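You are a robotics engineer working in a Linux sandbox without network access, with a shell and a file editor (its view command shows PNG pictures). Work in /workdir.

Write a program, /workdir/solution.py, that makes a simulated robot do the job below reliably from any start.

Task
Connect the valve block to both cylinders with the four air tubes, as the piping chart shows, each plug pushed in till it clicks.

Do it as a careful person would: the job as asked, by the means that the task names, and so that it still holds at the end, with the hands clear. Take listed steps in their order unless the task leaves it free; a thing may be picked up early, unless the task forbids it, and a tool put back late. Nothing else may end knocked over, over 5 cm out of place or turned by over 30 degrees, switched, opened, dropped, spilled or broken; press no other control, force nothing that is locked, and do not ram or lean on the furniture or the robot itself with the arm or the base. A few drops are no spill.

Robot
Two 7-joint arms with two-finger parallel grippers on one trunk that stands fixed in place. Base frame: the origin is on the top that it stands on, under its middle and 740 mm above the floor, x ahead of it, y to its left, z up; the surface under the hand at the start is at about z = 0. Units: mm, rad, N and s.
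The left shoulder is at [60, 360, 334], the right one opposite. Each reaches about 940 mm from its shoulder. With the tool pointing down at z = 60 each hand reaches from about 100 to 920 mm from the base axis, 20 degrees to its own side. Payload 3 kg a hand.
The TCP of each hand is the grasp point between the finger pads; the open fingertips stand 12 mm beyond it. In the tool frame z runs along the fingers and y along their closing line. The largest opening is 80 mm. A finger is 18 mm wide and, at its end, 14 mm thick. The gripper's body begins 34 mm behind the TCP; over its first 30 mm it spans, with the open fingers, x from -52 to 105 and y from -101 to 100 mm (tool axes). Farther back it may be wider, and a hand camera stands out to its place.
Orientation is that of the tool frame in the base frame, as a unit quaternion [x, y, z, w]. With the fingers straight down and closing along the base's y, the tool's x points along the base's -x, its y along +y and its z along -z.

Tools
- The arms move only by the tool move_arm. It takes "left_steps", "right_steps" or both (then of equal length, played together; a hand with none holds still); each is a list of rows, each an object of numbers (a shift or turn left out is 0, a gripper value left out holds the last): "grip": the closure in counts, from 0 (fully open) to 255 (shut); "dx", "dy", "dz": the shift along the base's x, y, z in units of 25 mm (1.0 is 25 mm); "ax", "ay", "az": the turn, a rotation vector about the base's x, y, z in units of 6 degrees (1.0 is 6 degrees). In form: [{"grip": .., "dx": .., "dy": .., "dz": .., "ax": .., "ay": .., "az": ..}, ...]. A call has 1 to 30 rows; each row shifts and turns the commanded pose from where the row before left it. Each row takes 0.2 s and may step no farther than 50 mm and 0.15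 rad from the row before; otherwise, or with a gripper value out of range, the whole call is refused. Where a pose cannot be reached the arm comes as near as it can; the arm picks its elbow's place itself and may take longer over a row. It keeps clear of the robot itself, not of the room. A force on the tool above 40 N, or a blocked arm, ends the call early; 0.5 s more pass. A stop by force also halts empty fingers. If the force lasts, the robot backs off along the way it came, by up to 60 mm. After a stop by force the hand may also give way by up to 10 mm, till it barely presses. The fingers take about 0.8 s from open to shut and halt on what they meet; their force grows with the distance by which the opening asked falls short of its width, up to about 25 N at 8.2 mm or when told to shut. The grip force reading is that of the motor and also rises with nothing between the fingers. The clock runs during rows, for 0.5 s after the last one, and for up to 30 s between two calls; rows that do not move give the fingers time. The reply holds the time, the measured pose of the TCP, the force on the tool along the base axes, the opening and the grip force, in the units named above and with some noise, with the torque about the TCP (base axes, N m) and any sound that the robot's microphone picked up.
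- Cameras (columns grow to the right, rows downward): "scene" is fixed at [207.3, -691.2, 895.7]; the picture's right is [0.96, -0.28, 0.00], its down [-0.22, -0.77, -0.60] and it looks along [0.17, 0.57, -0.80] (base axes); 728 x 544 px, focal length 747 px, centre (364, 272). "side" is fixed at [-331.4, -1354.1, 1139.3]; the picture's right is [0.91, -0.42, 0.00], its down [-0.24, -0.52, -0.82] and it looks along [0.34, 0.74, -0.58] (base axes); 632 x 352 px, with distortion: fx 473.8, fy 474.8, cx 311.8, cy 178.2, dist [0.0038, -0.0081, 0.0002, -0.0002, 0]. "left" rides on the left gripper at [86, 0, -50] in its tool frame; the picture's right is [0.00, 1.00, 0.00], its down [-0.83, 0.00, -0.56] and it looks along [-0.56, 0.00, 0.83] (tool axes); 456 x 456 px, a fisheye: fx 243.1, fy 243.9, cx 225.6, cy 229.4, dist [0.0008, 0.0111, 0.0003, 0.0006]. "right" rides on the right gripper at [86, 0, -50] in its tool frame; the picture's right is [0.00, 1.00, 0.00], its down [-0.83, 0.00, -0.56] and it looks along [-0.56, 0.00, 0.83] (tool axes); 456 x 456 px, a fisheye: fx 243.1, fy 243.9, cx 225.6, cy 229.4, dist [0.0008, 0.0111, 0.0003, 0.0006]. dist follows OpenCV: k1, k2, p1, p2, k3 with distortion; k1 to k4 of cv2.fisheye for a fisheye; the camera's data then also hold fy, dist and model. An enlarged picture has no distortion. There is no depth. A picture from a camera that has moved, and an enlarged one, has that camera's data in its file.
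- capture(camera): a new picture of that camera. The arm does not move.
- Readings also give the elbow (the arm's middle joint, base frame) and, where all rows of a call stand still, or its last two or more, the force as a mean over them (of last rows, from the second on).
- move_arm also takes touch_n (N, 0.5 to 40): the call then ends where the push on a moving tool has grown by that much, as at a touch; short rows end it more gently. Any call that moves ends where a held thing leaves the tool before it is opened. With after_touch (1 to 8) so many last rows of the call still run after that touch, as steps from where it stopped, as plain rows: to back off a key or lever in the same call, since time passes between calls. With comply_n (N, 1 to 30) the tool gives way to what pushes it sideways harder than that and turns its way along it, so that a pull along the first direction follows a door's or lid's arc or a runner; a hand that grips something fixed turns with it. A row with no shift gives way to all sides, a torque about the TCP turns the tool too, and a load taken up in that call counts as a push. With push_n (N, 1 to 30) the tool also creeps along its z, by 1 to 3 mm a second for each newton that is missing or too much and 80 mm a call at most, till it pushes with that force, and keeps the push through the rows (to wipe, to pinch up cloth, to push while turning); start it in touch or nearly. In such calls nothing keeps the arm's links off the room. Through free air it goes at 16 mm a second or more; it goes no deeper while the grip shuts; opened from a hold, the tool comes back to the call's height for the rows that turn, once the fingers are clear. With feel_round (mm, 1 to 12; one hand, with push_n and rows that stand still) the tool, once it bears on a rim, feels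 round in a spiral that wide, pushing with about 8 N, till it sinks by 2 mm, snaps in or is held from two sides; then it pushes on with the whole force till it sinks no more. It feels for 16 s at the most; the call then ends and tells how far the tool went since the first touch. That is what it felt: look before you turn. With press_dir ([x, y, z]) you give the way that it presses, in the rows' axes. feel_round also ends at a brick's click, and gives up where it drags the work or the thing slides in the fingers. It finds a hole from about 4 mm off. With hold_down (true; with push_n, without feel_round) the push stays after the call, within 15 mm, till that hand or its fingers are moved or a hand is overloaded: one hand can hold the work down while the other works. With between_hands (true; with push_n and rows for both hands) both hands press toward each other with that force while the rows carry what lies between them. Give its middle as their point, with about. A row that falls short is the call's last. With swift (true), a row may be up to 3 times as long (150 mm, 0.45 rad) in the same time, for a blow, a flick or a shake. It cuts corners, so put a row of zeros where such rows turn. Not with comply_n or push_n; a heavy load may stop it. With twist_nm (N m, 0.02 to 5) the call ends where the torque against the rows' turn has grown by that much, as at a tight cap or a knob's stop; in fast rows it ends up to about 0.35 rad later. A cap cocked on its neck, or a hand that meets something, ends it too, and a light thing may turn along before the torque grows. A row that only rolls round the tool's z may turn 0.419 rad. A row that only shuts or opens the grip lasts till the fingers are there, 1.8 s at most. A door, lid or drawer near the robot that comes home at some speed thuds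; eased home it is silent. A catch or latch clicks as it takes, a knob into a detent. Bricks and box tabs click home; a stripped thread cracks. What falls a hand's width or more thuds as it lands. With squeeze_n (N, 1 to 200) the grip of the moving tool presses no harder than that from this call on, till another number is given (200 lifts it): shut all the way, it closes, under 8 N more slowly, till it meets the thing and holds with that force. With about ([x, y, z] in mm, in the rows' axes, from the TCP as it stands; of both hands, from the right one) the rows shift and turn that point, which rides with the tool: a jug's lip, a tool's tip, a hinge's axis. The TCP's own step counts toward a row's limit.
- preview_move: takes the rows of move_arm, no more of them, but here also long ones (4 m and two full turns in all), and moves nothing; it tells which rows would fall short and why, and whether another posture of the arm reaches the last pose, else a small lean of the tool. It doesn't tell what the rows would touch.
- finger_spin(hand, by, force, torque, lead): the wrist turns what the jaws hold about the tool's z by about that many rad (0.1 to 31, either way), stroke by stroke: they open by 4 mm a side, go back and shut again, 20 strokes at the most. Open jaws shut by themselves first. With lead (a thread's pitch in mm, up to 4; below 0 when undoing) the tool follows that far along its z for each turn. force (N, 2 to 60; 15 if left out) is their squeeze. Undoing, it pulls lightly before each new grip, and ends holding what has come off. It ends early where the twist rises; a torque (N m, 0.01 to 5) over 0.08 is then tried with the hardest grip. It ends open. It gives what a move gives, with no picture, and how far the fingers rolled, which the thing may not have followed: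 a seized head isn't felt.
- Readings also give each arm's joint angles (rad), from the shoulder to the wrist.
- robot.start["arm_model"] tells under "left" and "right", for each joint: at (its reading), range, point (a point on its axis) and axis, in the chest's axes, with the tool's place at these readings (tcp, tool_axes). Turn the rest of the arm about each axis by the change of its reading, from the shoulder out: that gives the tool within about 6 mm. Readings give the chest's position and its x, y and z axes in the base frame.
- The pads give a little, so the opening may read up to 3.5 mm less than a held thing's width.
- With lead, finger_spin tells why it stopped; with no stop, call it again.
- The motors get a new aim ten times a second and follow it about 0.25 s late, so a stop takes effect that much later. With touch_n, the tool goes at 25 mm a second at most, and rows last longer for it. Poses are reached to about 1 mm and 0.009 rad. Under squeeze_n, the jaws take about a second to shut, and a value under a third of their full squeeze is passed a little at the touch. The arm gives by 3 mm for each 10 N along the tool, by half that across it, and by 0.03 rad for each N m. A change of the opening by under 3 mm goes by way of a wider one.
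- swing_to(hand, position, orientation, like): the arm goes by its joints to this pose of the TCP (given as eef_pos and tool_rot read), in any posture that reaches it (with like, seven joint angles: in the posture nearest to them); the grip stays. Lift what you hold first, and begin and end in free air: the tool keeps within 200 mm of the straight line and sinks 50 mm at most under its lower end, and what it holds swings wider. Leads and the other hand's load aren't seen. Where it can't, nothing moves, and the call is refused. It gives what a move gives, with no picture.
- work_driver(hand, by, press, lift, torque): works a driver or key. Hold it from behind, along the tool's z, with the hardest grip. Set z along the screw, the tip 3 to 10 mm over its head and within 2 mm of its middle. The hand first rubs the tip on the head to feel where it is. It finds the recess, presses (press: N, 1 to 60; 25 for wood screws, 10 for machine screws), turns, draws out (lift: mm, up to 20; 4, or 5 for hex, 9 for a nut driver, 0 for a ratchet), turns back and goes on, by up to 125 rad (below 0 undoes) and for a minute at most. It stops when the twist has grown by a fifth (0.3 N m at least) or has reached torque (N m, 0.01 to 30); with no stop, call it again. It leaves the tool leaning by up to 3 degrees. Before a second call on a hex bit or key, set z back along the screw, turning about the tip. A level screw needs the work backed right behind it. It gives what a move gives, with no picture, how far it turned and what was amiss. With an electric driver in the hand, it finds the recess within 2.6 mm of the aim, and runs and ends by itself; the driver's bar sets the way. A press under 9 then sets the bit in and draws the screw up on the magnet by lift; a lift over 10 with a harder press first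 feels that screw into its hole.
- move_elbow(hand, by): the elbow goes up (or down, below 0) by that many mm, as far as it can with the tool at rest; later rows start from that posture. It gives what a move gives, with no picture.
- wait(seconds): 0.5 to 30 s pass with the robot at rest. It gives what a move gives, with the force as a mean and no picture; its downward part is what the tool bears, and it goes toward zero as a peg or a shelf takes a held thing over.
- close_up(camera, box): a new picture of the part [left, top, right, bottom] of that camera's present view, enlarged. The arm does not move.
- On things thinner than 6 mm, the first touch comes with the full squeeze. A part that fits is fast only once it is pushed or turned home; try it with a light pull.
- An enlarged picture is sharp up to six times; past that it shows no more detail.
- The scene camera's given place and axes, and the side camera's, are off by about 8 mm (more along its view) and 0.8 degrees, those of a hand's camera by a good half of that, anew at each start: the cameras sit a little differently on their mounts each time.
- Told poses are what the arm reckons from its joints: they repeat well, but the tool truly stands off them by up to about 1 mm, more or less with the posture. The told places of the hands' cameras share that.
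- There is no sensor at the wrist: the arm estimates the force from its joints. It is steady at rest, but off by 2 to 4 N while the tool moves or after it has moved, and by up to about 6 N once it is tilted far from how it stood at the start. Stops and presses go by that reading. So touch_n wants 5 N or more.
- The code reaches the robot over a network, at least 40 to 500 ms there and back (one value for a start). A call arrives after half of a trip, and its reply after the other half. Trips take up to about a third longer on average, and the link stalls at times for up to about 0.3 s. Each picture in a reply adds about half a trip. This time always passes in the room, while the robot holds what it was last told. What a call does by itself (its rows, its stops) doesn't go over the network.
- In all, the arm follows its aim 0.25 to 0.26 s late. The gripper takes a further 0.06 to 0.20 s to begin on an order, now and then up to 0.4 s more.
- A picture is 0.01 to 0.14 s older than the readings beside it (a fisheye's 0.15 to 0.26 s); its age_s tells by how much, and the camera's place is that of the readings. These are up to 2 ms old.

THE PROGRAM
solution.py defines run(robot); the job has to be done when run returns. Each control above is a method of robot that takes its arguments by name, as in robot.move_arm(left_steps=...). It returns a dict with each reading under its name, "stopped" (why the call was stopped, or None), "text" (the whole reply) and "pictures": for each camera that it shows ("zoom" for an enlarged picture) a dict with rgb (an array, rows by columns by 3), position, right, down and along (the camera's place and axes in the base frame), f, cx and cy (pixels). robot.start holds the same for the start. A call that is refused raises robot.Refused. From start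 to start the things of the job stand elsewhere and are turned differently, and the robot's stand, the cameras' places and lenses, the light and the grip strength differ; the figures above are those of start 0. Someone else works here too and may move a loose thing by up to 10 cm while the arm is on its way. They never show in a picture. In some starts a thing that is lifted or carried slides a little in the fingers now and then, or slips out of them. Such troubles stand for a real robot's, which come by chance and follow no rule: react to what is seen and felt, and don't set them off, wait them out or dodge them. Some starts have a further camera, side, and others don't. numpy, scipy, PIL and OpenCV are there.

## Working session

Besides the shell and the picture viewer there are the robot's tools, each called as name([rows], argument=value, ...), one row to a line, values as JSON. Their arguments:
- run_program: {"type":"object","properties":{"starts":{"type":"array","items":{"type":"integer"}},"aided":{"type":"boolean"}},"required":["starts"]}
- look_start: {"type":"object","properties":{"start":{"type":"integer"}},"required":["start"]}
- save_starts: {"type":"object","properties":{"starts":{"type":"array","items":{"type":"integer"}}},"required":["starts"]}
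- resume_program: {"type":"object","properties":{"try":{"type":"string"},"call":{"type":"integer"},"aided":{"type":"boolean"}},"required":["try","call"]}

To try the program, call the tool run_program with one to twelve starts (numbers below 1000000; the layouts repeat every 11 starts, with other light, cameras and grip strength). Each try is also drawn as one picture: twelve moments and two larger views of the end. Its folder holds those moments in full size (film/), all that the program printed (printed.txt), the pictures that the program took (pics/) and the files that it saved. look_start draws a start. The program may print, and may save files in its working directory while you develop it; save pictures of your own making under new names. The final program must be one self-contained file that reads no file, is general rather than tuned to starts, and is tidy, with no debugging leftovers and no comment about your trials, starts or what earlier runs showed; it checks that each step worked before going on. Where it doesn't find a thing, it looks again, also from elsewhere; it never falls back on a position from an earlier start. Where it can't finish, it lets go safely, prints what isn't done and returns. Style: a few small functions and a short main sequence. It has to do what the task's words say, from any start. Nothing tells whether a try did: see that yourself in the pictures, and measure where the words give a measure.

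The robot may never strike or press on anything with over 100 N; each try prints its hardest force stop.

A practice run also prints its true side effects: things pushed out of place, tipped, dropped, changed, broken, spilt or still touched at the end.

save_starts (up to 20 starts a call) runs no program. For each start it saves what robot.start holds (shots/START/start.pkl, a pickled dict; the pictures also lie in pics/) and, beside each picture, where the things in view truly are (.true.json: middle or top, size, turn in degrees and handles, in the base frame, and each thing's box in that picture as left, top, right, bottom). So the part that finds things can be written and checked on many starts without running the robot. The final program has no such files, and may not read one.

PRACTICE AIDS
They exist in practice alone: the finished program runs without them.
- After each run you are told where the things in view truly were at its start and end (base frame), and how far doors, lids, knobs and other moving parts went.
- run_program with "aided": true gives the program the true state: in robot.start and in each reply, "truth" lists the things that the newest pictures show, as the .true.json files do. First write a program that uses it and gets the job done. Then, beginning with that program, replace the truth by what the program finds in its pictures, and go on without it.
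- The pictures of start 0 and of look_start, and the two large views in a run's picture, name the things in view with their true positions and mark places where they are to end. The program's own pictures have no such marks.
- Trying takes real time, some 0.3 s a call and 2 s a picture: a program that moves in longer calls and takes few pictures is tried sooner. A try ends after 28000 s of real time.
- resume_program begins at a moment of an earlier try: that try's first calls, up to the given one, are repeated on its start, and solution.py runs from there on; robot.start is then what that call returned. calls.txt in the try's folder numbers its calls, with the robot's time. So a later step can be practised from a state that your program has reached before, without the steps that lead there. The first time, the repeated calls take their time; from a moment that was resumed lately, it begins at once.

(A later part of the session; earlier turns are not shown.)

```bash
cd /workdir; cat src/f_plan.py
```

```text
# ---------------------------------------------------------------- choosing the next move

# A pile is the tubes as (colour, tube) pairs; where two of them cross, the later one lies on top.
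# A step of a plan: the tube at this place in the pile is taken by this hold, and the pile becomes this one.
Step = namedtuple("Step", "cost place hold pile")
# A move for an arm: grip, go along way, then push the plug into port or let go. Goal is the hold it leads to.
Move = namedtuple("Move", "kind colour grip way port goal")
BURDEN = 0.8


def filled_ports(pile):
    return {port for _, tube in pile for port in tube.ports}


def next_pair(pile):
    """The colour and ports that the next loose tube goes to; none while one is half connected."""
    filled = filled_ports(pile)
    if all(PARTNER[port] in filled for port in filled):
        for colour, *ports in CHART:
            if not filled & set(ports) and any(c == colour and not tube.ports for c, tube in pile):
                return colour, ports
    return None, []


class Planner:
    """Searches for the cheapest steps from the tubes as they are seen to the next plug's going in."""

    def __init__(self, table, block, setbacks):
        self.table, self.block, self.setbacks = table, block, setbacks
        brass = cv2.morphologyEx(table.layers["brass"], cv2.MORPH_OPEN, np.ones((9, 9))) > 0.5
        bulky = cv2.morphologyEx(table.layers["filled"] * table.open * table.seen, cv2.MORPH_OPEN,
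                                 np.ones((41, 41))) > 0.7
        tops = np.select([bulky, brass, ~table.seen], [175.0, 42.0, 55.0], -50.0)
        tops[[0, -1]] = tops[:, [0, -1]] = 55.0
        table.layers["top"] = cv2.dilate(tops, np.ones((11, 11)))
        table.layers["gap"] = cv2.distanceTransform((~brass).astype(np.uint8), cv2.DIST_L2, 3)
        self.lanes = [lane for lane in LANES if table.at("gap", lane.balls).min() > 30]
        self.lane_costs = np.array([lane.points[:, 0].mean() / 150 + 0.25 * (lane.points[0, 1] > 0) for lane in self.lanes]) - 0.45
        self.bends = {port: [bent(block, port, load) for load in np.arange(2.25, 5.1, 0.25)] for port in PORTS}
        self.loops = {port: looped(block, port) for port in PORTS}
        for name in ("holds", "crowding", "crossing", "astray", "plugging", "in_the_way", "on_lanes", "stroke"):
            setattr(self, name, functools.cache(getattr(self, name)))

    def awkwardness(self, poses):
        """The cost of low poses for their nearness to the robot, the block and other things."""
        points = hand_points(poses, HAND)
        depth, along, z = np.moveaxis(self.block.local(points), -1, 0)
        top = self.table.at("top", points)
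        for front, width, height in ((-9, 255, 7), (-2, 262, 83), (1, 62, 109), (22, 62, 132)):
            top = np.maximum(top, np.where((depth > front) & (abs(along) < width), height, -50))
        margin = reach_margin(poses)
        cost = 0.4 * ramp(-margin, -20, 0) + 10 * ramp(-margin, 0, 25)
        for place, weight in self.setbacks:
            cost += weight * (abs(poses - place).max(-1) < 12)
        return cost + NEVER * ((z < top).any(-1) | (margin < -25))

    def hazard(self, before, after):
        """The cost of a tube's sliding from one place to another near things that it could upset."""
        gaps = self.table.at("gap", np.linspace(before, before * 0 + after, 9)).min(1)
        return max(0, min(gaps[0], 45) - gaps.min()) / 8

    def holds(self, tube):
        """The poses of a tube's holds, and what each costs whatever the other tubes do."""
        grips, exist = grips_on(tube, self.block)
        cost = self.awkwardness(grips) + NEVER * ~exist + OVERHANG / 500 * (KIND == "tube")
        if tube.ports and tube.doubt[0]:
            shifts = np.outer([-1, 1], [tube.doubt[0], 0, 0, 0, 0])[:, None]
            cost[0, :2] += 0.25 * np.minimum(self.awkwardness(grips[0, :2] + shifts), 3).sum(0)
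        return grips, cost + self.hazard(tube.points, [200, 0, 0]) * ~SLIDING

    def crowding(self, tube, other):
        """For each hold on a tube, the cost of another one's being near the fingers or under the hand."""
        grips, own = self.holds(tube)
        cost, usable = np.zeros(own.shape), own < NEVER
        room = finger_room(KIND[usable], grips[usable], other.balls)
        spread = 5 + np.hypot(tube.doubt[AT[usable], None], other.balls[:, 4])
        cost[usable] = (0.4 * ramp(-room, -25, -4) + 7 * ramp(-room / spread, -1, 1)).max(1)
        if other.ports:
            depth, along, z = np.moveaxis(self.block.local(hand_points(grips, HAND)), -1, 0)
            for port in other.ports:
                cost += NEVER * ((depth > -46) & (abs(along - PORTS[port]) < 14) & (z < 57)).any(-1)
        return cost * np.where(SLIDING, 0.4, 1)

    def crossing(self, a, b):
        """How likely it is that two tubes lie across each other."""
        a, b = a.balls, b.balls
        spread = 5 + np.hypot(a[:, 4, None], b[:, 4])
        return ramp((a[:, 3, None] + b[:, 3] - cdist(a[:, :2], b[:, :2])) / spread, -1, 0.3).max()

    def astray(self, tube):
        """How far (mm) a loose tube reaches into the room that the loops will take up."""
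        return 0 if tube.ports else max(self.block.local(tube.points)[:, 0].max() + 152, 0)

    def progress(self, pile):
        """Grows with each plug put in and each tube laid by. The tube that is next needn't be laid by."""
        strays = [colour for colour, tube in pile if self.astray(tube)]
        return 5 * len(filled_ports(pile)) - len(strays) * (strays != [next_pair(pile)[0]])

    def due(self, pile):
        """The places in the pile of the tubes that progress waits for."""
        next_colour = next_pair(pile)[0]
        needs = [(len(tube.ports) == 1, self.astray(tube) > 0, colour == next_colour and not tube.ports)
                 for colour, tube in pile]
        return next((np.flatnonzero(need) for need in zip(*needs) if any(need)), [])

    def costs(self, pile, place):
        """The cost of each hold on the tube at this place in the pile."""
        tube = pile[place][1]
        cost = self.holds(tube)[1]
        for k, (_, other) in enumerate(pile):
            if k != place:
                burden = (k > place) * self.crossing(tube, other) * (BURDEN + 1.5 * bool(other.ports))
                cost = cost + self.crowding(tube, other) + burden * ~SLIDING
        return cost

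    def plugging(self, tube, port):
        """The cost of each hold for putting its plug into a port, so that a plain loop comes of it."""
        grips = self.holds(tube)[0]
        turn = np.sign(PORTS[PARTNER[port]] - PORTS[port])
        clear_of_valves = (LEAN == PITCH) | (abs(PORTS[port]) > 170)
        in_reach = (LEAN == 0) | (arm_for(grips) * self.block.port(port)[1] > -315)
        fits = (KIND == "plug") & (grips[..., 3] * turn < 30 * bool(tube.ports)) & clear_of_valves & in_reach
        return np.where(fits, 0.1 * (LEAN == 0), NEVER)

    def in_the_way(self, other, port):
        """What another tube adds to the cost of each way in which a tube from this port may come to lie."""
        return np.array([self.crowding(bend, other)[0, 0] for bend in self.bends[port]])

    def landing(self, port, others):
        """The best way for a tube from this port to lie, with the cost of taking its free plug then."""
        costs = [self.holds(bend)[1][0, 0] for bend in self.bends[port]] + sum(
            (self.in_the_way(other, port) for other in others), np.zeros(1))
        return costs.min(), self.bends[port][costs.argmin()]

    def on_lanes(self, other):
        """For each lane, the cost of laying a tube there, across this one or close by its right plug."""
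        def hindrance(a, b):
            plug = min(a.points[[0, LAST]], key=lambda point: point[1]) - [0, ON_PLUG, 0]
            return ramp(-cdist([plug], b.balls[:, :3]).min(), -45, -20)

        weight = 3 if other.ports else 0.8 if self.astray(other) else 0.25
        return np.array([weight * self.crossing(lane, other) + 0.5 * hindrance(lane, other)
                         + 0.5 * hindrance(other, lane) for lane in self.lanes])

    def stroke(self, tube, hold):
        """Where a stroke of the shut fingers ends, what it costs, and how the tube lies then."""
        start = self.holds(tube)[0][hold]
        ahead = heading(start[3])
        length = max(50, -(self.block.local(start[:3])[0] + 135) * (ahead @ self.block.inward))
        stop = on_table(start[:3] + length * ahead, start[3], -25)
        lag = 6 + 6 * (STEPS[hold] < 0) + (OVERHANG[hold] + 20) ** 3 / 43000
        after = dragged(tube, hold[0], max(length - lag, 0) * ahead)
        return stop, 1.2 + self.awkwardness(stop) + self.hazard(tube.points, after.points) + lag / 60, after

    def slides(self, pile, place, costs):
        """The steps in which the shut fingers slide the tube at this place in the pile."""
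        colour, tube = pile[place]
        for hold in zip(*np.nonzero(SLIDING & (costs < 4))):
            stop, cost, after = self.stroke(tube, hold)
            swept = np.linspace(self.holds(tube)[0][hold], stop, 8)[2:, :2]
            met = sum(cdist(swept, other.balls[:, :2]).min() < 16 for _, other in pile if other is not tube)
            yield Step(costs[hold] + cost + 1.5 * met, place, hold, pile[:place] + ((colour, after),) + pile[place + 1:])

    def places(self, pile, place):
        """Where the tube at this place in the pile can be carried, with what that adds to each hold's cost."""
        (colour, tube), (next_colour, ports) = pile[place], next_pair(pile)
        others = [other for _, other in pile if other is not tube]
        if tube.ports and PARTNER[tube.ports[0]] not in filled_ports(pile):
            yield self.plugging(tube, PARTNER[tube.ports[0]]), self.loops[PARTNER[tube.ports[0]]]
        for port in ports * (colour == next_colour and not tube.ports):
            cost, bend = self.landing(port, others)
            yield self.plugging(tube, port) + 0.8 * cost + sum(map(self.astray, others)) / 3, bend
        if tube.ports:
            options = [(0.5, self.landing(tube.ports[0], others)[1])]
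        else:
            options = zip(self.lane_costs + 0.2 * (colour == next_colour) + sum(map(self.on_lanes, others)), self.lanes)
        arms = arm_for(self.holds(tube)[0])
        for cost, after in options:
            puts, awkward = self.holds(after)
            if after is not tube and after not in others:
                yield 1 + cost + 0.5 * awkward[0] + NEVER * (SLIDING | (arms != arm_for(puts[0]))), after

    def carries(self, pile, place, costs):
        """The steps in which the tube at this place is carried: the best two of each sort."""
        options, sorts = [(costs + extra, after) for extra, after in self.places(pile, place)], []
        for total, after in sorted(options, key=lambda option: option[0].min()):
            hold = divmod(total.argmin(), total.shape[1])
            sorts.append((hold[0], len(after.ports), self.astray(after) > 0))
            if sorts.count(sorts[-1]) <= 2:
                yield Step(total[hold], place, hold, pile[:place] + pile[place + 1:] + ((pile[place][0], after),))

    def steps(self, pile, depth):
        """The steps worth thinking of: at first any, later on only those that carry a tube which is due."""
        for place in self.due(pile) if depth else range(len(pile)):
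            if len(pile[place][1].ports) < 2:
                costs = self.costs(pile, place)
                yield from self.carries(pile, place, costs)
                yield from () if depth else self.slides(pile, place, costs)

    def search(self, start):
        """The first of the cheapest three steps to some progress, else any that shifts a due tube, or None."""
        queue, count, level = [(0, 0, 0, start, None)], itertools.count(1), self.progress(start)
        while queue:
            spent, _, depth, pile, first = heapq.heappop(queue)
            if pile is None:
                return first
            for step in filter(lambda step: step.cost < 15, self.steps(pile, depth)):
                if self.progress(step.pile) > level and not SLIDING[step.hold]:
                    heapq.heappush(queue, (spent + step.cost, next(count), 0, None, first or step))
                elif depth < 2:
                    heapq.heappush(queue, (spent + step.cost, next(count), depth + 1, step.pile, first or step))
                if not depth and step.place in self.due(start):
                    heapq.heappush(queue, (step.cost + 7, next(count), 0, None, step))
        return None

    def move(self, pile, step):
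        (colour, tube), hold, after = pile[step.place], step.hold, step.pile[-1][1]
        kind, grip = KIND[hold], self.holds(tube)[0][hold]
        if SLIDING[hold]:
            stop = self.stroke(tube, hold)[0]
            return Move(kind, colour, grip, [stop], None, stop)
        port = next((p for p in after.ports if p not in tube.ports), None)
        goal = self.holds(after)[0][0, 0 if port else hold[1]]
        put = at_port(self.block, port, 48, grip) if port else goal + [0, 0, 4, 0, 0]
        if tube.ports:
            way = way_across(grip, put, 115 if port else 60 + 0.4 * OVERHANG[hold])
        else:
            way = way_over(grip, TUBE_LENGTH + 55 - OVERHANG[hold], tube.points[LAST * (1 - hold[0])],
                           after.ends[0 if port else 1], put)
        return Move(kind, colour, grip, way, port, goal)
```

```bash
cd /workdir; cat src/a_head.py src/b_cam.py src/c_map.py
```

```text
"""Connect the valve block to both cylinders with the four air tubes."""
import functools
import heapq
import itertools
from collections import namedtuple

import cv2
import numpy as np
from scipy.ndimage import map_coordinates
from scipy.optimize import least_squares
from scipy.spatial.distance import cdist
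from scipy.spatial.transform import Rotation

# The piping chart, in an order in which each tube's free plug comes to lie clear of the loops before it.
CHART = [("black", "STOPPER IN", "1B"), ("blue", "STOPPER OUT", "1A"),
         ("black", "2B", "CLAMP IN"), ("blue", "2A", "CLAMP OUT")]
PARTNER = {a: b for _, *pair in CHART for a, b in (pair, pair[::-1])}
COLOUR = {port: colour for colour, *pair in CHART for port in pair}
# Each port's place along the block's face (mm, to the left).
PORTS = {"CLAMP IN": 196, "CLAMP OUT": 124, "1A": 60, "1B": 20, "2A": -20, "2B": -60,
         "STOPPER OUT": -124, "STOPPER IN": -196}
PORT_HEIGHT = 45.0
UP = np.array([0.0, 0.0, 1.0])


def heading(yaw):
    """Level unit vector(s) at an angle in degrees."""
    a = np.radians(yaw)
    return np.stack([np.cos(a), np.sin(a), np.zeros_like(a)], -1)


def bearing(v):
    return np.degrees(np.arctan2(v[..., 1], v[..., 0]))


def wrap(angle):
    return (angle + 180) % 360 - 180


# ---------------------------------------------------------------- cameras and the block

class View:
    """A picture and its camera, corrected by the error of its mount (shift, turn)."""

    def __init__(self, picture, mount=np.zeros(6)):
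        self.picture = picture
        axes = np.array([picture[k] for k in ("right", "down", "along")], float)
        self.position = np.asarray(picture["position"], float) + mount[:3] @ axes
        self.axes = Rotation.from_rotvec(mount[3:]).as_matrix() @ axes

    def pixel(self, points):
        p = self.picture
        c = (points - self.position) @ self.axes.T
        if p.get("model") == "fisheye":
            r = np.maximum(np.hypot(c[..., 0], c[..., 1]), 1e-9)
            a = np.arctan2(r, c[..., 2])
            scale = a * np.polyval([*p["dist"][::-1], 1], a * a) / r
        else:
            scale = 1 / np.maximum(c[..., 2], 1e-3)
        return np.stack([p["cx"] + p["f"] * c[..., 0] * scale,
                         p["cy"] + p.get("fy", p["f"]) * c[..., 1] * scale], -1)

    def sample(self, points):
        """Colours at a grid of points, and how far inside the picture each one lies."""
        uv = self.pixel(points).astype(np.float32)
        rgb = np.asarray(self.picture["rgb"], np.float32)
        size = np.array(rgb.shape[1::-1]) - 1
        inside = np.minimum(uv, size - uv).min(-1)
        colours = cv2.remap(rgb, uv[..., 0], uv[..., 1], cv2.INTER_LINEAR,
                            borderMode=cv2.BORDER_REPLICATE)
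        return colours + 4, inside

    def onto(self, points, z):
        """Where the lines of sight through these points meet the height z."""
        rays = points - self.position
        return self.position + rays * (z - self.position[2]) / rays[..., 2:]


class Block:
    """The face with the eight ports: the middle of their row, and the way into them."""

    def __init__(self, pose):
        self.pose = np.array(pose, float)
        self.middle, self.yaw = self.pose[:3], self.pose[3]
        self.inward, self.left = heading(self.yaw), heading(self.yaw + 90)

    def port(self, name):
        return self.middle + PORTS[name] * self.left

    def collar(self, name):
        """Where the collar of a plug that is home in this port ends."""
        return self.port(name) - 33 * self.inward

    def local(self, points):
        """Depth behind the face, place along it and height over the table."""
        d = points - self.middle
        return np.stack([d @ self.inward, d @ self.left, d[..., 2] + PORT_HEIGHT], -1)


def grid(xs, ys, z):
    return np.stack(np.broadcast_arrays(xs[:, None], ys[None, :], float(z)), -1)


def blur(image, sigma):
    return cv2.GaussianBlur(image, (0, 0), sigma)


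def blueness(rgb):
    return np.log(rgb[..., 2] / rgb[..., 0])


def radius_map(half, step=1.0):
    span = np.arange(-half, half + step / 2, step)
    return np.hypot(*np.meshgrid(span, span))


def find_block(view):
    """The pose at which all eight ports fall on blue spots, or None."""
    xs, ys = np.arange(150.0, 560), np.arange(-600.0, 600)
    blue = blur(blueness(view.sample(grid(xs, ys, PORT_HEIGHT))[0]), 3)
    around = cv2.dilate(blue, (np.abs(radius_map(17) - 16) < 1).astype(np.uint8))
    spots = cv2.dilate(np.clip(blue - around, 0, 0.2), np.ones((5, 5)))
    best, pose = 0.7, None
    for yaw in np.arange(-30, 30.5, 0.5):
        shifts = [np.round(-s * heading(yaw + 90)[:2]).astype(int) for s in PORTS.values()]
        total = blur(sum(np.roll(spots, shift, (0, 1)) for shift in shifts), 1.5)
        i, j = np.unravel_index(total.argmax(), total.shape)
        if total[i, j] > best:
            best, pose = total[i, j], [xs[i], ys[j], PORT_HEIGHT, yaw]
    return pose and Block(pose)


def find_ring(view, block, name, reach):
    """The pixel at the middle of a port's blue ring, or None where it isn't seen."""
    step = 0.4
    span = np.arange(-12 - reach, 12 + reach + step / 2, step)
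    patch = block.port(name) + span[:, None, None] * UP + span[None, :, None] * block.left
    rgb, inside = view.sample(patch)
    ring = blur((np.abs(radius_map(12, step) - 6) < 2.6).astype(np.float32), 1.2 / step)
    match = cv2.matchTemplate(blur(blueness(rgb), 1), ring, cv2.TM_CCOEFF_NORMED)
    i, j = np.unravel_index(match.argmax(), match.shape)
    if inside.min() < 0 or match[i, j] < 0.7 or min(i, j) == 0 or max(i, j) == len(match) - 1:
        return None
    weight = np.maximum(match - 0.93 * match[i, j], 0)
    middle = len(ring) // 2
    centres = patch[middle:middle + len(match), middle:middle + len(match)]
    return view.pixel((centres * weight[..., None]).sum((0, 1)) / weight.sum())


def calibrate(pictures, block):
    """Fit the block's pose and the camera's mount to the rings seen from several sides."""
    mount = np.zeros(6)
    for reach in (14, 4):
        seen = [(p, name, find_ring(View(p, mount), block, name, reach))
                for p in pictures for name in PORTS]
        seen = [s for s in seen if s[2] is not None]
        if len(seen) < 14:
            return None

        def misfit(x):
            pixels = [View(p, x[4:]).pixel(Block(x[:4]).port(n)) - uv for p, n, uv in seen]
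            return np.r_[np.ravel(pixels) / 0.4, x[4:7] / 5, x[7:] / 0.012, (x[2] - PORT_HEIGHT) / 0.5]

        x = least_squares(misfit, np.r_[block.pose, mount], loss="soft_l1", x_scale="jac").x
        block, mount = Block(x[:4]), x[4:]
    if np.median(np.abs(misfit(x))) > 2:
        return None
    return block, mount


# ---------------------------------------------------------------- plugs and tubes

TUBE_LENGTH = 372.0     # between the collars
STRIDE = 4.0            # step in following a tube
LAST = 46               # a tube is kept as the points 0 to LAST
SHARE = np.linspace(0, 1, LAST + 1)


def ramp(value, low, high):
    return np.clip((value - low) / (high - low), 0, 1)


class Map:
    """What lies at height z, seen from above, at one pixel a millimetre."""

    def __init__(self, views, block, z, low, high):
        self.eye, self.low, self.z = views[0], np.array(low, float), z
        self.points = grid(np.arange(low[0], high[0]), np.arange(low[1], high[1]), z)
        tone = np.zeros(self.points.shape[:2] + (2,), np.float32)
        best = np.zeros(tone.shape[:2])
        for view in views:
            rgb, inside = view.sample(self.points)
            part = np.stack([np.log(rgb.mean(-1)), blueness(rgb)], -1)
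            warm = (inside > 0) & (part[..., 1] < np.percentile(part[inside > 0, 1], 50))
            tone[inside > best] = (part - np.median(part[warm], 0))[inside > best]
            best = np.maximum(best, inside)
        self.seen = best > 0
        place = block.local(self.points)
        self.open = (place[..., 0] < -7) | (np.abs(place[..., 1]) > 255)
        table = (self.seen & (np.abs(blur(tone[..., 1], 2)) < 0.15)).astype(np.float32)
        tone -= blur(tone * table[..., None], 20) / (blur(table, 20)[..., None] + 0.02)
        light, blue = np.moveaxis(blur(tone, 0.8), -1, 0)
        self.layers = {"brass": ramp(-blue, 0.2, 0.4), "blue": ramp(blue, 0.6, 1.0),
                       "filled": np.maximum(ramp(blue, 0.06, 0.24), ramp(-light, 0.5, 0.8))}
        self.layers["black"] = (ramp(-light, 0.2, 0.5) * ramp(blue, 0.0, 0.15)
                                * (1 - self.layers["blue"]))
        self.layers["filled"][~self.seen] = 1

    def at(self, layer, points):
        return map_coordinates(self.layers[layer], np.moveaxis(points[..., :2] - self.low, -1, 0),
                               order=1, mode="nearest")

    def plug_score(self, colour, rear, yaw):
        """How well a plug fits whose collar ends at rear and whose tip points along yaw."""
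        along, across = heading(yaw)[..., None, :], heading(yaw + 90)[..., None, :]

        def mean(layer, ahead, aside):
            s, t = np.array(list(itertools.product(ahead, aside))).T[..., None]
            return self.at(layer, rear[..., None, :] + s * along + t * across).mean(-1)

        def flanks(layer, ahead, aside):
            a, b = mean(layer, ahead, [aside]), mean(layer, ahead, [-aside])
            return 0.7 * np.minimum(a, b) + 0.3 * np.maximum(a, b)

        collar = mean(colour, (2, 6, 10), (-4.5, -1.5, 1.5, 4.5))
        body = mean("filled", (16, 22, 28), (-4.5, 0, 4.5))
        neck = mean(colour, (-4, -9, -14), (-1.5, 1.5)) - flanks(colour, (-3, -6, -9), 5.5)
        stem = mean("filled", (36, 41), (0,)) - flanks("filled", (38, 43, 48), 7)
        metal = 1 - mean(colour, (15, 19, 24), (-3, 0, 3))
        alone = 1 - flanks("filled", (6, 16, 26), 11)
        return collar * body * (0.3 * neck + 0.15 * stem + 0.35 * metal + 0.2 * alone)

    def refine(self, colour, rear, yaw):
        for step in (2, 1, 0.4):
            moves = np.array(list(itertools.product((-2, -1, 0, 1, 2), repeat=3))) * step
            rears, yaws = rear + moves * [1, 1, 0], yaw + 2 * moves[:, 2]
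            scores = self.plug_score(colour, rears, yaws)
            weight = np.maximum(scores - scores.max() + 0.02, 0)
            rear, yaw = np.average(rears, 0, weight), np.average(yaws, 0, weight)
        return End(rear, yaw, scores.max())

    def plugs(self, colour, allowed):
        """The likeliest loose plugs of one colour, best first."""
        cores = blur(self.layers[colour], 3)
        peaks = (cores > 0.55) & (cores > cv2.dilate(cores, np.ones((9, 9))) - 0.04) & allowed
        middles = self.points[::2, ::2][peaks[::2, ::2]][:, None]
        yaws = np.arange(0.0, 360, 10) + np.zeros(middles.shape[:1] + (1,))
        rears = middles - 6 * heading(yaws)
        scores = self.plug_score(colour, rears, yaws)
        found = []
        while len(found) < 10 and scores.size and scores.max() > 0.2:
            best = np.unravel_index(scores.argmax(), scores.shape)
            found.append(self.refine(colour, rears[best], yaws[best]))
            scores[(np.linalg.norm(rears - found[-1].rear, axis=-1) < 14)
                   & (np.abs(wrap(yaws - found[-1].yaw)) < 75)] = 0
            scores[best] = 0
        return found

    def trace(self, colour, start, ends):
        """Follow a tube from one end. Gives {end reached or None: (cost, points)}."""
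        turns = np.array([0, -3, 3, -7, 7, -13, 13.0])
        place, yaw, cost = start.rear[None], np.array([start.yaw + 180.0]), np.zeros(1)
        history, arrivals = [], {}

        def arrive(end, costs):
            i = costs.argmin()
            if costs[i] < arrivals.get(end, (1e3,))[0]:
                arrivals[end] = costs[i], len(history), i

        for n in range(1, int(1.2 * TUBE_LENGTH / STRIDE)):
            parent = np.repeat(np.arange(len(yaw)), len(turns))
            turn = np.tile(turns, len(yaw))
            yaw = yaw[parent] + turn
            place = place[parent] + STRIDE * heading(yaw - turn / 2)
            cost = cost[parent] + (turn / 9) ** 2 + self.at("off " + colour, place)
            order = np.argsort(cost)
            cell = np.round(np.c_[place[order, :2] / 1.5, yaw[order] % 360 / 6]) @ [1e6, 1e2, 1]
            keep = order[np.sort(np.unique(cell, return_index=True)[1])[:1200]]
            place, yaw, cost = place[keep], yaw[keep], cost[keep]
            history.append((place, parent[keep]))
            for end in [None, *ends] if n * STRIDE > 0.8 * TUBE_LENGTH else []:
                raised = sum(bool(e and e.port) for e in (start, end))
                length = ((n * STRIDE - TUBE_LENGTH * (1 + 0.045 * raised)) / (9 + 4 * raised)) ** 2
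                if end is None:
                    arrive(None, cost + 20 * length)
                elif end is not start:
                    miss = np.linalg.norm(place - end.rear, axis=-1)
                    arrive(end, cost + length + (miss / 3) ** 2 + (wrap(yaw - end.yaw) / 15) ** 2)
        paths = {}
        for end, (total, n, i) in arrivals.items():
            points = []
            for places, parents in history[:n][::-1]:
                points.append(places[i])
                i = parents[i]
            paths[end] = total, np.array([start.rear, *points[::-1]])
        return paths


class End:
    """A tube's plug: where its collar ends, the way it points, and the port that it is in."""

    def __init__(self, rear, yaw, score=1.0, port=None):
        self.rear, self.yaw, self.score, self.port = rear, wrap(yaw), score, port


class Tube:
    """A tube's middle line from its first end to its second, a loose one first. A hidden end is None.

    The doubt tells by how many mm each end of a tube that is only foreseen may lie elsewhere.
    """

    def __init__(self, ends, points, eye=None, doubt=(0, 0)):
        if ends[0] and ends[0].port:
            ends, points = ends[::-1], points[::-1]
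        self.ends, self.doubt = ends, np.interp(SHARE, [0, 1], doubt)
        self.ports = [e.port for e in ends if e and e.port]
        along = np.linspace(0, 1, len(points))
        self.points = np.stack([np.interp(SHARE, along, c) for c in points.T], -1)
        heights = (3 + 0 * SHARE, 24 - 21 * np.cos(np.pi * ramp(SHARE, 0.15, 1)),
                   PORT_HEIGHT - 10 * np.sin(np.pi * SHARE))[len(self.ports)]
        if eye:
            self.points = eye.onto(self.points, heights[:, None])
        self.points[:, 2] = heights
        balls = [np.c_[self.points, 3 + 0 * SHARE, self.doubt]]
        for end, spread in zip(ends, doubt):
            if end:
                middles = end.rear + np.outer([6, 13, 20, 26, 38, 45], heading(end.yaw))
                balls.append(np.c_[middles, [7, 8, 8, 8, 3, 3], [spread] * 6])
        if len(self.ports) == 2:
            inside = (self.points + self.points[::-1])[:LAST // 2 - 3:2] / 2
            balls.append(np.c_[inside, [(15, 0)] * len(inside)])
        self.balls = np.concatenate(balls)      # x, y, z, radius and doubt; they also fill a loop


def find_tubes(table, block, colour, plugged):
    """The two tubes of one colour that together explain the map best."""
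    bulky = cv2.morphologyEx(table.layers["filled"] * table.open, cv2.MORPH_OPEN, np.ones((31, 31)))
    own = blur(table.layers[colour] * (1 - bulky) * table.open, 1)
    table.layers["off " + colour] = (1 - own) * (3 - 2.2 * table.layers["filled"]) + 2 * ~table.open
    fixed = [End(table.eye.onto(block.collar(p), table.z), block.yaw, port=p) for p in plugged]
    ends = fixed + [e for e in table.plugs(colour, table.open & (bulky < 0.7))
                    if all(np.linalg.norm(e.rear - f.rear) > 16 for f in fixed)]
    options = []
    for start in ends:
        for end, (cost, points) in table.trace(colour, start, ends).items():
            gain = sum(200 if e.port else 60 * (e.score - 0.15) for e in (start, end) if e)
            options.append((cost - gain, [start, end], points))

    def joint_cost(pair):
        (cost_a, ends_a, a), (cost_b, ends_b, b) = pair
        return cost_a + cost_b + 1.5 * (cdist(a, b).min(1) < 3).sum()

    pairs = [(a, b) for a, b in itertools.combinations(options, 2)
             if not any(e and e in b[1] for e in a[1])]
    best = min(pairs, key=joint_cost) if pairs else sorted(options, key=lambda o: o[0])[:1]
    for end in fixed:
        end.rear = block.collar(end.port)
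    return [Tube(ends, points, table.eye) for cost, ends, points in best if cost < 40]
```

```bash
cd /workdir; cat src/d_arm.py src/e_grip.py; cat dev/wrap.py dev/dbg.py; cat lg.sh ep.sh
```

```text
# ---------------------------------------------------------------- moving an arm

DOWN = Rotation.from_quat([0, 1, 0, 0])
LOOK = np.array([210.0, 0, 320, 0, -15])
# Postures (joint angles, the same for either arm) that keep the wrist bent and the elbow off the body.
OVER_THE_MIDDLE = [1.0, -0.1, 0.1, 2.3, 0, 1.0, 1.1]
REACHING_ACROSS = [0.7, 0.5, 0.7, 2.2, -1.5, 0.4, 1.1]
FOLDED_BACK = [2.4, 0.3, -1.0, 2.8, 2.0, 0.3, -1.6]


def pose(point, yaw, pitch):
    """A tool pose. The fingers lean by pitch toward yaw; the camera is on the other side."""
    return np.array([*point, yaw, pitch], float)


def raised(p, z):
    return np.array([p[0], p[1], z, p[3], p[4]])


def within_turn(yaw, side):
    """The same direction, counted the way that the left (1) or right (-1) wrist turns to it."""
    return wrap(yaw + 80 * side) - 80 * side


def attitude(p):
    return Rotation.from_euler("yz", [-p[4], p[3]], degrees=True) * DOWN


def row(shift=(0, 0, 0), turn=(0, 0, 0)):
    values = [*np.divide(shift, 25), *np.divide(turn, np.radians(6))]
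    return dict(zip(("dx", "dy", "dz", "ax", "ay", "az"), map(float, values)))


class Arm:
    def __init__(self, robot, side):
        self.robot, self.side, self.name = robot, side, "left" if side > 0 else "right"
        self.reply, self.sounds = robot.start, ""
        self.mount, self.block = np.zeros(6), None

    def call(self, control, **arguments):
        reply = getattr(self.robot, control)(**arguments)
        self.sounds += str(reply.get("heard") or "")
        return reply

    def heard(self, sound):
        """Whether this sound has come since it was last asked for."""
        came, self.sounds = sound in self.sounds, self.sounds.replace(sound, "")
        return came

    def read(self, key):
        return np.array(self.reply[f"{self.name}_{key}"], float)

    def pose(self):
        turn = Rotation.from_quat(self.read("tool_rot"))
        yaw = within_turn(bearing(turn.apply([0, 1, 0])) - 90, self.side)
        lean = turn.apply([0, 0, 1])
        return pose(self.read("eef_pos"), yaw, np.degrees(np.arctan2(lean @ heading(yaw), -lean[2])))

    def rows(self, poses, step, turn_step):
        at, turned = self.pose(), Rotation.from_quat(self.read("tool_rot"))
        rows = []
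        for goal in poses:
            d = goal - at
            n = int(max(np.linalg.norm(d[:3]) / step, np.linalg.norm(d[3:]) / turn_step)) + 1
            for p in np.linspace(at, goal, n + 1)[1:]:
                rows.append(row(d[:3] / n, (attitude(p) * turned.inv()).as_rotvec()))
                turned = attitude(p)
            at = goal
        return rows

    def run(self, rows, **options):
        """Play rows. Gives the reason for an early stop, or None."""
        for i in range(0, len(rows), 30):
            self.reply = self.call("move_arm", **{self.name + "_steps": rows[i:i + 30]}, **options)
            if self.reply["stopped"]:
                break
        return self.reply["stopped"]

    def go(self, *poses, step=40, **options):
        return self.run(self.rows(poses, step, min(8, 2 + step / 5)) + [row()], **options)

    def grip(self, opening):
        self.run([{"grip": int(round(255 * (1 - opening / 80)))}])
        return float(self.read("opening"))

    def can_reach(self, *poses):
        rows = next(r for r in (self.rows(poses, s, s / 3) for s in (60, 90, 135, 200, 1000))
                    if len(r) <= 30)
        reply = self.call("preview_move", **{self.name + "_steps": rows})
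        return "every row is in reach" in reply["text"]

    def attempt(self, control, **arguments):
        """Change the posture, unless the robot refuses to."""
        try:
            self.reply = self.call(control, hand=self.name, **arguments)
        except self.robot.Refused:
            pass

    def take_posture(self, p, joints):
        self.attempt("swing_to", position=p[:3].tolist(), orientation=attitude(p).as_quat().tolist(), like=joints)

    def to_lookout(self):
        """Go to where the camera sees the whole table."""
        self.go(LOOK)
        self.take_posture(LOOK, OVER_THE_MIDDLE)

    def park(self):
        self.go(raised(self.pose(), 450), pose([380, 380 * self.side, 600], 0, 0))

    def view(self, box=None):
        if box is None:
            return View(self.call("capture", camera=self.name)["pictures"][self.name], self.mount)
        return View(self.call("close_up", camera=self.name, box=box)["pictures"]["zoom"], self.mount)


# ---------------------------------------------------------------- holds and ways

PITCH = 20.0            # lean of the fingers on a plug, which keeps the hand off the valves
ON_PLUG = 11.5          # how far ahead of the collar's end a plug is gripped
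OPENING = {"plug": 22, "tube": 14}
NEVER = 50.0            # the cost of what can't be done; a move costs about 1
HAND = np.array([(x, y, z) for y in np.linspace(-102, 102, 13)
                 for x, z in ((-20, -34), (20, -34), (-30, -60), (30, -60))]
                + [(x, y * side, z) for side in (-1, 1) for x, y, z in
                   ((-52, 16, -42), (-31, 16, -42), (72, 12, -44), (105, 12, -44), (105, 12, -80),
                    (-12, 30, -22), (12, 30, -22), (-9, 16, 12), (9, 16, 12))])
# The holds that every tube offers: a row for each end, by kind, steps from that end, and pitch.
KIND, STEPS, LEAN = (np.array([column, column]) for column in zip(
    ("plug", 0, PITCH), ("plug", 0, 0),
    *[("tube", i, pitch) for i in range(2, LAST // 2, 2) for pitch in (PITCH, 0)],
    *[(kind, i, -38) for i in (-4, -2, 1, 3, 5, 8, 11, 14) for kind in ("rake", "shove")]))
SLIDING = LEAN < 0      # shut fingers rake a tube away from the block, or shove it toward the block
AT = np.clip([STEPS[0], LAST - STEPS[1]], 0, LAST)
OVERHANG = STEPS * TUBE_LENGTH / LAST


def on_table(point, yaw, pitch):
    """The pose(s) over a point at which the fingertips just clear the table."""
    lean = np.radians(np.abs(pitch))
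    height = 12 * np.cos(lean) + 9 * np.sin(lean) + 1.3
    return np.stack([point[..., 0], point[..., 1], height, yaw, pitch], -1)


def at_port(block, port, gap, grip):
    """The pose, this far from the face, that lines up a plug which was taken with this grip."""
    return pose(block.port(port) - gap * block.inward + (grip[2] - 7) * UP, block.yaw, grip[4])


def arm_for(poses):
    """The left arm (1) works with the fingers turned to the right, and the right arm (-1) to the left."""
    return np.where(poses[..., 3] < 0, 1, -1)


def hand_points(poses, points):
    ahead, lean = heading(poses[..., 3]), np.radians(poses[..., 4:])
    axes = [-np.cos(lean) * ahead - np.sin(lean) * UP, heading(poses[..., 3] + 90),
            np.sin(lean) * ahead - np.cos(lean) * UP]
    return poses[..., None, :3] + np.asarray(points, float) @ np.stack(axes, -2)


def reach_margin(poses):
    """Roughly how far (mm) low poses stay inside the room that the robot's own body leaves."""
    sides = arm_for(poses)
    points = hand_points(poses, [(0, y, -70) for y in range(-80, 81, 40)]
                         + [(58, 0, -70), (0, 0, -120), (0, 0, -197)])
    points = points[..., 0] + 1j * points[..., 1] * sides[..., None]
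    hand, flange, wrist = points[..., :-2], points[..., -2], points[..., -1]
    return np.min([abs(hand + 11).min(-1) - 86, abs(wrist + 80) - 175,
                   abs(hand - (60 - 360j)).min(-1) - 147, abs(wrist - (60 - 360j)) - 190,
                   abs(flange - (60 + 360j)) - 290], 0)


def grips_on(tube, block):
    """The poses of a tube's holds, and which of them exist."""
    points = tube.points[AT]
    toward_end = tube.points[np.maximum(AT - 2, 0)] - tube.points[np.minimum(AT + 2, LAST)]
    yaws = wrap(bearing(toward_end) + [[0], [180]])
    exist, on_plug = OVERHANG < 200 - 100 * len(tube.ports), STEPS[0] <= 0
    for k, end in enumerate(tube.ends):
        if end and not end.port:
            beyond = np.where(SLIDING[k], -OVERHANG[k], ON_PLUG)[on_plug]
            points[k, on_plug], yaws[k, on_plug] = end.rear + np.outer(beyond, heading(end.yaw)), end.yaw
        else:
            exist[k] &= ~on_plug & (end is None)
    depth, rake = block.local(points)[..., 0], KIND == "rake"
    behind = np.where(rake, 1, -1) * np.where(on_plug, 16, 8) * SLIDING
    exist &= depth + behind < np.where(rake, -13, -115 + 100 * ~SLIDING)
    yaws[SLIDING] = block.yaw + (np.where(points[..., 1] > 0, 1, -1) * np.where(rake, 180, 2))[SLIDING]
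    return on_table(points + behind[..., None] * block.inward, yaws, LEAN), exist


def finger_room(kind, grips, balls):
    """How far (mm) the fingers stay, at each grip, from each of these balls."""
    plug, tube = kind[:, None] == "plug", kind[:, None] == "tube"
    ahead, aside = (way @ balls[:, :3].T - (way * grips[:, :3]).sum(1, keepdims=True)
                    for way in (heading(grips[:, 3]), heading(grips[:, 3] + 90)))
    high = balls[:, 2] > 16
    behind = np.where(plug | tube, -10, 4 - balls[:, 3] * 1.5) - 0.8 * high * grips[:, 4:] - ahead
    front = np.where(plug | tube, 13, 35 * high)
    width = 14 + plug * OPENING["plug"] / 2 + tube * OPENING["tube"] / 2
    room = np.maximum(np.maximum(behind, ahead - front), abs(aside) - width)
    before_plug = np.maximum(np.maximum(behind, ahead - 33), abs(aside) - 4)
    return np.where(plug, np.minimum(room, before_plug), room) - balls[:, 3] - 6 * high


def way_to(grip):
    return [pose([max(grip[0], 190), grip[1], 200], *grip[3:]), raised(grip, 130)]


def way_up(low, top, side):
    """The way on which a tube's long tail leaves the table with little sliding. Reversed, it lands."""
    way = [raised(low, 110)]
    for share, height in ((0.05, 0.25), (0.22, 0.44), (0.47, 0.61), (0.73, 0.74), (1, 0.85), (1, 1)):
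        p = raised(low + share * (top - low), max(110, height * top[2]))
        p[0] = max(p[0], np.interp(p[2], [200, 280, 340], [168, 140, 95]))
        p[1] = side * min(side * p[1], np.interp(p[2], [200, 280, 390], [40, 70, 160]))
        if p[2] > 230 and side * p[3] < -45:
            p[1] = side * max(side * p[1], -160 - max(p[0] - 170, 0))
        way.append(p)
    return way


def way_over(grip, tail, far_from, far_to, put):
    """Lift a loose tube till its tail hangs free, and lay it down again from its far plug on."""
    side = arm_for(grip)
    lift = np.clip((grip[:2] + far_from[:2]) / 2, [170, -130], [230, 130])
    behind, aim = 0.3 * tail - 48, far_to.rear + [20 if put[2] > PORT_HEIGHT else -12, 0, 0]
    least = np.degrees(np.arccos(max((aim[0] - 100) / behind, -0.55))) if aim[0] < 100 else 0
    yaw = np.sign(far_to.yaw) * max(abs(far_to.yaw), least)
    land = aim - behind * heading(yaw)
    up = way_up(grip, pose([*lift, tail + 30], *grip[3:]), side)
    down = way_up(put, pose([*land[:2], tail + 30], within_turn(yaw + 180, side), put[4]), side)
    return up + down[-1:] * 4 + down[::-1] + [put]


def way_across(grip, put, height):
    """Carry the free end of a tube that is fast in a port."""
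    return [raised(grip, height), pose([max(grip[0], 175), grip[1], height], *grip[3:]),
            pose([max(put[0], 175), put[1], height], *put[3:]), raised(put, height), put]


# ---------------------------------------------------------------- how tubes will lie

def laid(points, doubt, port=None):
    """A tube along these points, its second end loose or in a port."""
    ends = [End(points[i] * [1, 1, 0] + 7 * UP, bearing(points[i] - points[j]))
            for i, j in ((0, 1), (LAST, LAST - 1))]
    if port:
        ends[1] = End(points[LAST], ends[1].yaw, port=port)
    return Tube(ends, points, doubt=doubt)


def straight(side, near, far):
    """A tube as an arm lays it across the table, with its ends this far ahead of the robot."""
    along = heading(side * np.degrees(np.arccos((far - near) / TUBE_LENGTH)))
    return laid([near, -196 * side, 0] + np.outer(SHARE, along) * TUBE_LENGTH, (3, 18))


def bent(block, port, load):
    """The curve of a tube that is fast in a port, held by its free plug's friction on the table."""
    angles, bend = [0.0], 0.0
    for _ in range(LAST - 1):
        bend += load * np.sin(angles[-1] - np.radians(97)) / LAST
        angles.append(angles[-1] + bend / LAST)
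    turns = np.degrees(np.array(angles[::-1]) - angles[-1]) * np.sign(PORTS[port] - PORTS[PARTNER[port]])
    steps = np.r_[[0 * UP], heading(block.yaw + 180 + turns) * TUBE_LENGTH / LAST]
    return laid((block.collar(port) + steps.cumsum(0))[::-1], (18, 0), port)


def looped(block, port):
    """Roughly the loop that a tube makes from a port to its partner."""
    a, b = block.collar(port), block.collar(PARTNER[port])
    angle = np.pi * SHARE[:, None]
    depth = (186 - 0.29 * np.linalg.norm(b - a)) * np.abs(np.sin(angle)) ** 0.7
    points = (a + b) / 2 + (a - b) / 2 * np.cos(angle) * (1 + 0.4 * np.sin(angle)) - depth * block.inward
    return Tube([End(a, block.yaw, port=port), End(b, block.yaw, port=PARTNER[port])], points)


def dragged(tube, end, shift):
    """A tube after one end has been slid over the table, so that it swings about the other."""
    reach = np.linalg.norm(tube.points - tube.points[0 if end else LAST], axis=1)
    return laid(tube.points + np.outer(reach / reach.max(), shift), np.roll((8, 2), end), *tube.ports)


LANES = [straight(side, near, far) for side in (1, -1) for far in (80, 105, 130, 195)
         for near in (60, 80, 100, 120, 140, 160, 200)]


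# ===== practice-only wrapper =====
import pickle,time,traceback
np.set_printoptions(precision=1,suppress=True,linewidth=200)
_log=open('log.txt','a'); _n=[0]; _J=[None]; _last={}; _t0=time.time()
def log(*a):
    print('%6.1f'%_last.get('t',0),*a,file=_log,flush=True)
def _wrap(cls,name,post=None,pre=None):
    f=globals()[name] if cls is None else getattr(cls,name)
    def g(*a,**k):
        if pre: pre(*a,**k)
        r=f(*a,**k)
        if post: post(r,*a,**k)
        return r
    if cls is None: globals()[name]=g
    else: setattr(cls,name,g)
_mapinit=Map.__init__
def _mi(self,views,*a): _mapinit(self,views,*a); self.views=views; _last['map']=self
Map.__init__=_mi
def _call(r,s,control,**k):
    if r.get('truth') is not None and r.get('pictures'): _last['truth']=r.get('truth')
    if r.get('time_s') is not None: _last['t']=r['time_s']
    if control=='preview_move': _last['preview']=r['text']; return
    h=r.get('heard'); st=r.get('stopped')
    if (h and not (h=='snap' and 'touch_n' in k)) or (st and 'as much as was asked' not in st):
        log('       ',control,'heard',h,'stop',st and st[11:100],np.array(r.get(s.name+'_eef_pos',[])),{a:b for a,b in k.items() if 'steps' not in a and control=='move_arm'})
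_wrap(Arm,'call',_call)
def _survey(r,arm,plugged,foreseen,aside=0):
    table,pile=r; tubes=[t for _,t in pile]; _n[0]+=1; _last['table'],_last['tubes'],_last['pile']=table,tubes,pile
    cv2.imwrite('m%02d.jpg'%_n[0],draw_map(table.views,table,tubes))
    pickle.dump(dict(pics=[v.picture for v in table.views],mount=arm.mount,block=arm.block.pose,plugged=set(plugged),truth=_last.get('truth'),setbacks=list(_J[0].setbacks),
        pile=[(c,[e and (e.rear,e.yaw,e.port) for e in t.ends],t.points) for c,t in pile]),open('m%02d.pkl'%_n[0],'wb'))
    log('#%d'%_n[0],arm.name[0],aside or '',' | '.join(c[:3]+' '+' '.join('-' if not e else SHORT(e.port) if e.port else '(%d,%d,%d)'%(*e.rear[:2],e.yaw) for e in t.ends) for c,t in pile))
    if _n[0]>MAXN or time.time()-_t0>4000: raise KeyboardInterrupt
SHORT=lambda p:p if len(p)==2 else p[0]+p.split()[1][0]
_wrap(None,'survey',_survey)
_wrap(Job,'get_ready',pre=lambda s:_J.__setitem__(0,s))
_wrap(None,'locate_block',lambda r,a:log('block',a.name,r and a.block.pose))
def _mv(m,P,pile,s): _last['step']=s
_wrap(Planner,'move',_mv)
def _perf(arm,m):
    s=_last['step']; tb=_last['tubes'][s.place]; after=s.pile[s.place if SLIDING[s.hold] else -1][1]
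    kind='FINISH' if len(after.ports)==2 else 'START' if m.port else 'SLIDE' if SLIDING[s.hold] else 'BEND' if tb.ports else 'RELAY'
    log('  ',kind,s.place,'c%.1f'%s.cost,m.kind,STEPS[s.hold],m.grip.round().astype(int).tolist(),m.port and SHORT(m.port) or '','->',*['(%d,%d,%d)'%(*e.rear[:2],e.yaw) for e in after.ends if not e.port])
    t=_last['table']; cv2.imwrite('m%02d.jpg'%_n[0],draw_map(t.views,t,_last['tubes'],[[m.grip[:3]]+[p[:3] for p in m.way],after.points[::3]]))
_wrap(None,'perform',lambda r,a,m:r or log('     FAILED',a.pose(),a.read('opening')),_perf)
_wrap(None,'slide',lambda r,a,m:np.abs(a.pose()-m.goal).max()<4 or log('     slide short',a.pose()-m.goal,a.read('ft_force'),a.reply['stopped']))
def _aim(r,arm,h):
    m=_last['map']; ex=[]
    if r is not None:
        u,n=heading(r[3]),heading(r[3]+90); w=OPENING[h.kind]/2
        ex=[[r[:3]+a*u+sg*b*n for a,b in ((-6,w),(12,w),(12,w+14),(-6,w+14),(-6,w))] for sg in (1,-1)]
    cv2.imwrite('a%02d.jpg'%_n[0],draw_map(m.views,m,[],ex,2.5))
    pickle.dump(dict(pics=[v.picture for v in m.views],mount=arm.mount,block=arm.block.pose,truth=_last.get('truth'),move=tuple(h)),open('a%02d.pkl'%_n[0],'wb'))
    if r is None or abs(r-h.grip).max()>4: log('     aim',None if r is None else r-h.grip)
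_wrap(None,'aim',_aim)
_wrap(None,'lower',lambda r,a,g:r<2.5 or log('     lower short %.1f'%r,g))
def _hand(a,tag):
    if not INHAND: return
    pic=a.view([176,280,276,380]).picture; p=a.pose()
    cv2.imwrite('%s%02d.jpg'%(tag,_n[0]),pic['rgb'][::-1,::-1,::-1])
    T=[t for t in _last.get('truth') or [] if 'tube plug' in t['name']]; rel=None
    if T:
        t=min(T,key=lambda t:np.linalg.norm(np.array(t['centre'])-p[:3])); d=np.array(t['centre'])-p[:3]
        rel=(np.array([d@heading(p[3]),d@heading(p[3]+90),d[2]]),t.get('tilt'),round(t['centre'][2]))
    pickle.dump(dict(pic=pic,mount=a.mount,pose=p,rel=rel,block=a.block.pose),open('%s%02d.pkl'%(tag,_n[0]),'wb'))
    rel is None or (abs(rel[0][1])<1.5 and abs(rel[1] or 0)<3) or log('     inhand',rel)
_wrap(None,'take',lambda r,a,m:r is None and log('     take failed op',a.read('opening'),'z %.1f'%a.pose()[2]))
_wrap(None,'carry',lambda r,a,k,w:r or log('     carry failed op',a.read('opening'),a.pose()))
_wrap(None,'push_home',None,lambda a,p,g:_hand(a,'p'))
_wrap(None,'press',lambda r,a,p,g:log('     press',SHORT(p),r,a.block.local(a.pose()[:3])-[0,PORTS[p],0],a.read('ft_force')))
_wrap(None,'regrip',lambda r,a,p,g:log('     regrip',p,r,a.read('opening')))
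_wrap(Arm,'can_reach',lambda r,s,*p:r or log('     unreachable',s.name,len(p),p[2].round(),p[-1].round(),_last['preview'][:150].replace('\n',' ')))
_main=run
def run(robot):
    try: _main(robot)
    except KeyboardInterrupt: log('CAP')
    except Exception:
        log(traceback.format_exc()); raise
    log('END plugged',len(_J[0].plugged),'real %.0f cpu %.0f'%(time.time()-_t0,time.process_time()))
def draw_map(views,table,tubes,extra=(),sc=1.0):
    G=table.points; im=np.zeros(G.shape,np.float32); best=np.zeros(G.shape[:2])
    for v in views:
        rgb,ins=v.sample(G); m=ins>best; im[m]=rgb[m]; best[m]=ins[m]
    im=np.ascontiguousarray(np.clip(im*(150/max(60,np.median(im[best>0].mean(-1))))**0.7,0,255).astype(np.uint8)[::-1,::-1,::-1])
    H,W=im.shape[:2]
    if sc!=1: im=cv2.resize(im,None,fx=sc,fy=sc,interpolation=cv2.INTER_CUBIC)
    def px(p):
        q=np.asarray(p,float)[...,:2]-table.low
        return np.round(np.stack([(W-0.5-q[...,1])*sc-0.5,(H-0.5-q[...,0])*sc-0.5],-1)).astype(np.int32)
    cols=[(0,255,255),(0,255,0),(255,0,255),(0,0,255)]
    for k,t in enumerate(tubes):
        cv2.polylines(im,[px(table.eye.onto(t.points,table.z))],False,cols[k%4],1)
        for e in t.ends:
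            if e:
                r=table.eye.onto(e.rear,table.z)
                u,n=heading(e.yaw),heading(e.yaw+90)
                cv2.polylines(im,[px(np.array([r-9*n,r+9*n,r+9*n+32*u,r+48*u,r-9*n+32*u]))],True,cols[k%4],1)
                cv2.putText(im,'%.2f'%e.score,tuple(int(a) for a in px(r)+[0,-12]),0,0.4,cols[k%4],1)
    for poly in extra: cv2.polylines(im,[px(np.array(poly))],False,(255,255,255),1)
    return im
#!/bin/bash
# lg.sh RUN start... : compact log (no survey lines)
R=$1; shift
for s in "$@"; do echo "== $s"; grep -v " #[0-9]" runs/${R}_start$s/log.txt | grep -v "inhand\| block \|regrip.*True" | sed 's/  */ /g; s/\[ /[/g; s/, /,/g; s/^ *\([0-9]*\)\.[0-9]/\1/; s/stopped in row//; s/the force on the tool changed.*/touch/; s/hand would fall short://' | cut -c1-${W:-140}; done
#!/bin/bash
# ep.sh TAG 'SETTINGS' seeds...
cd /workdir; T=$1; S=$2; shift 2; rm -rf /tmp/src_$T; cp -r src /tmp/src_$T
printf '%s\n' "$@" | SRC=/tmp/src_$T OMP_NUM_THREADS=1 OPENBLAS_NUM_THREADS=1 xargs -P 2 -n 1 python dev/episode.py $T "$S" 2>&1 | tee v/ep_$T.txt
```

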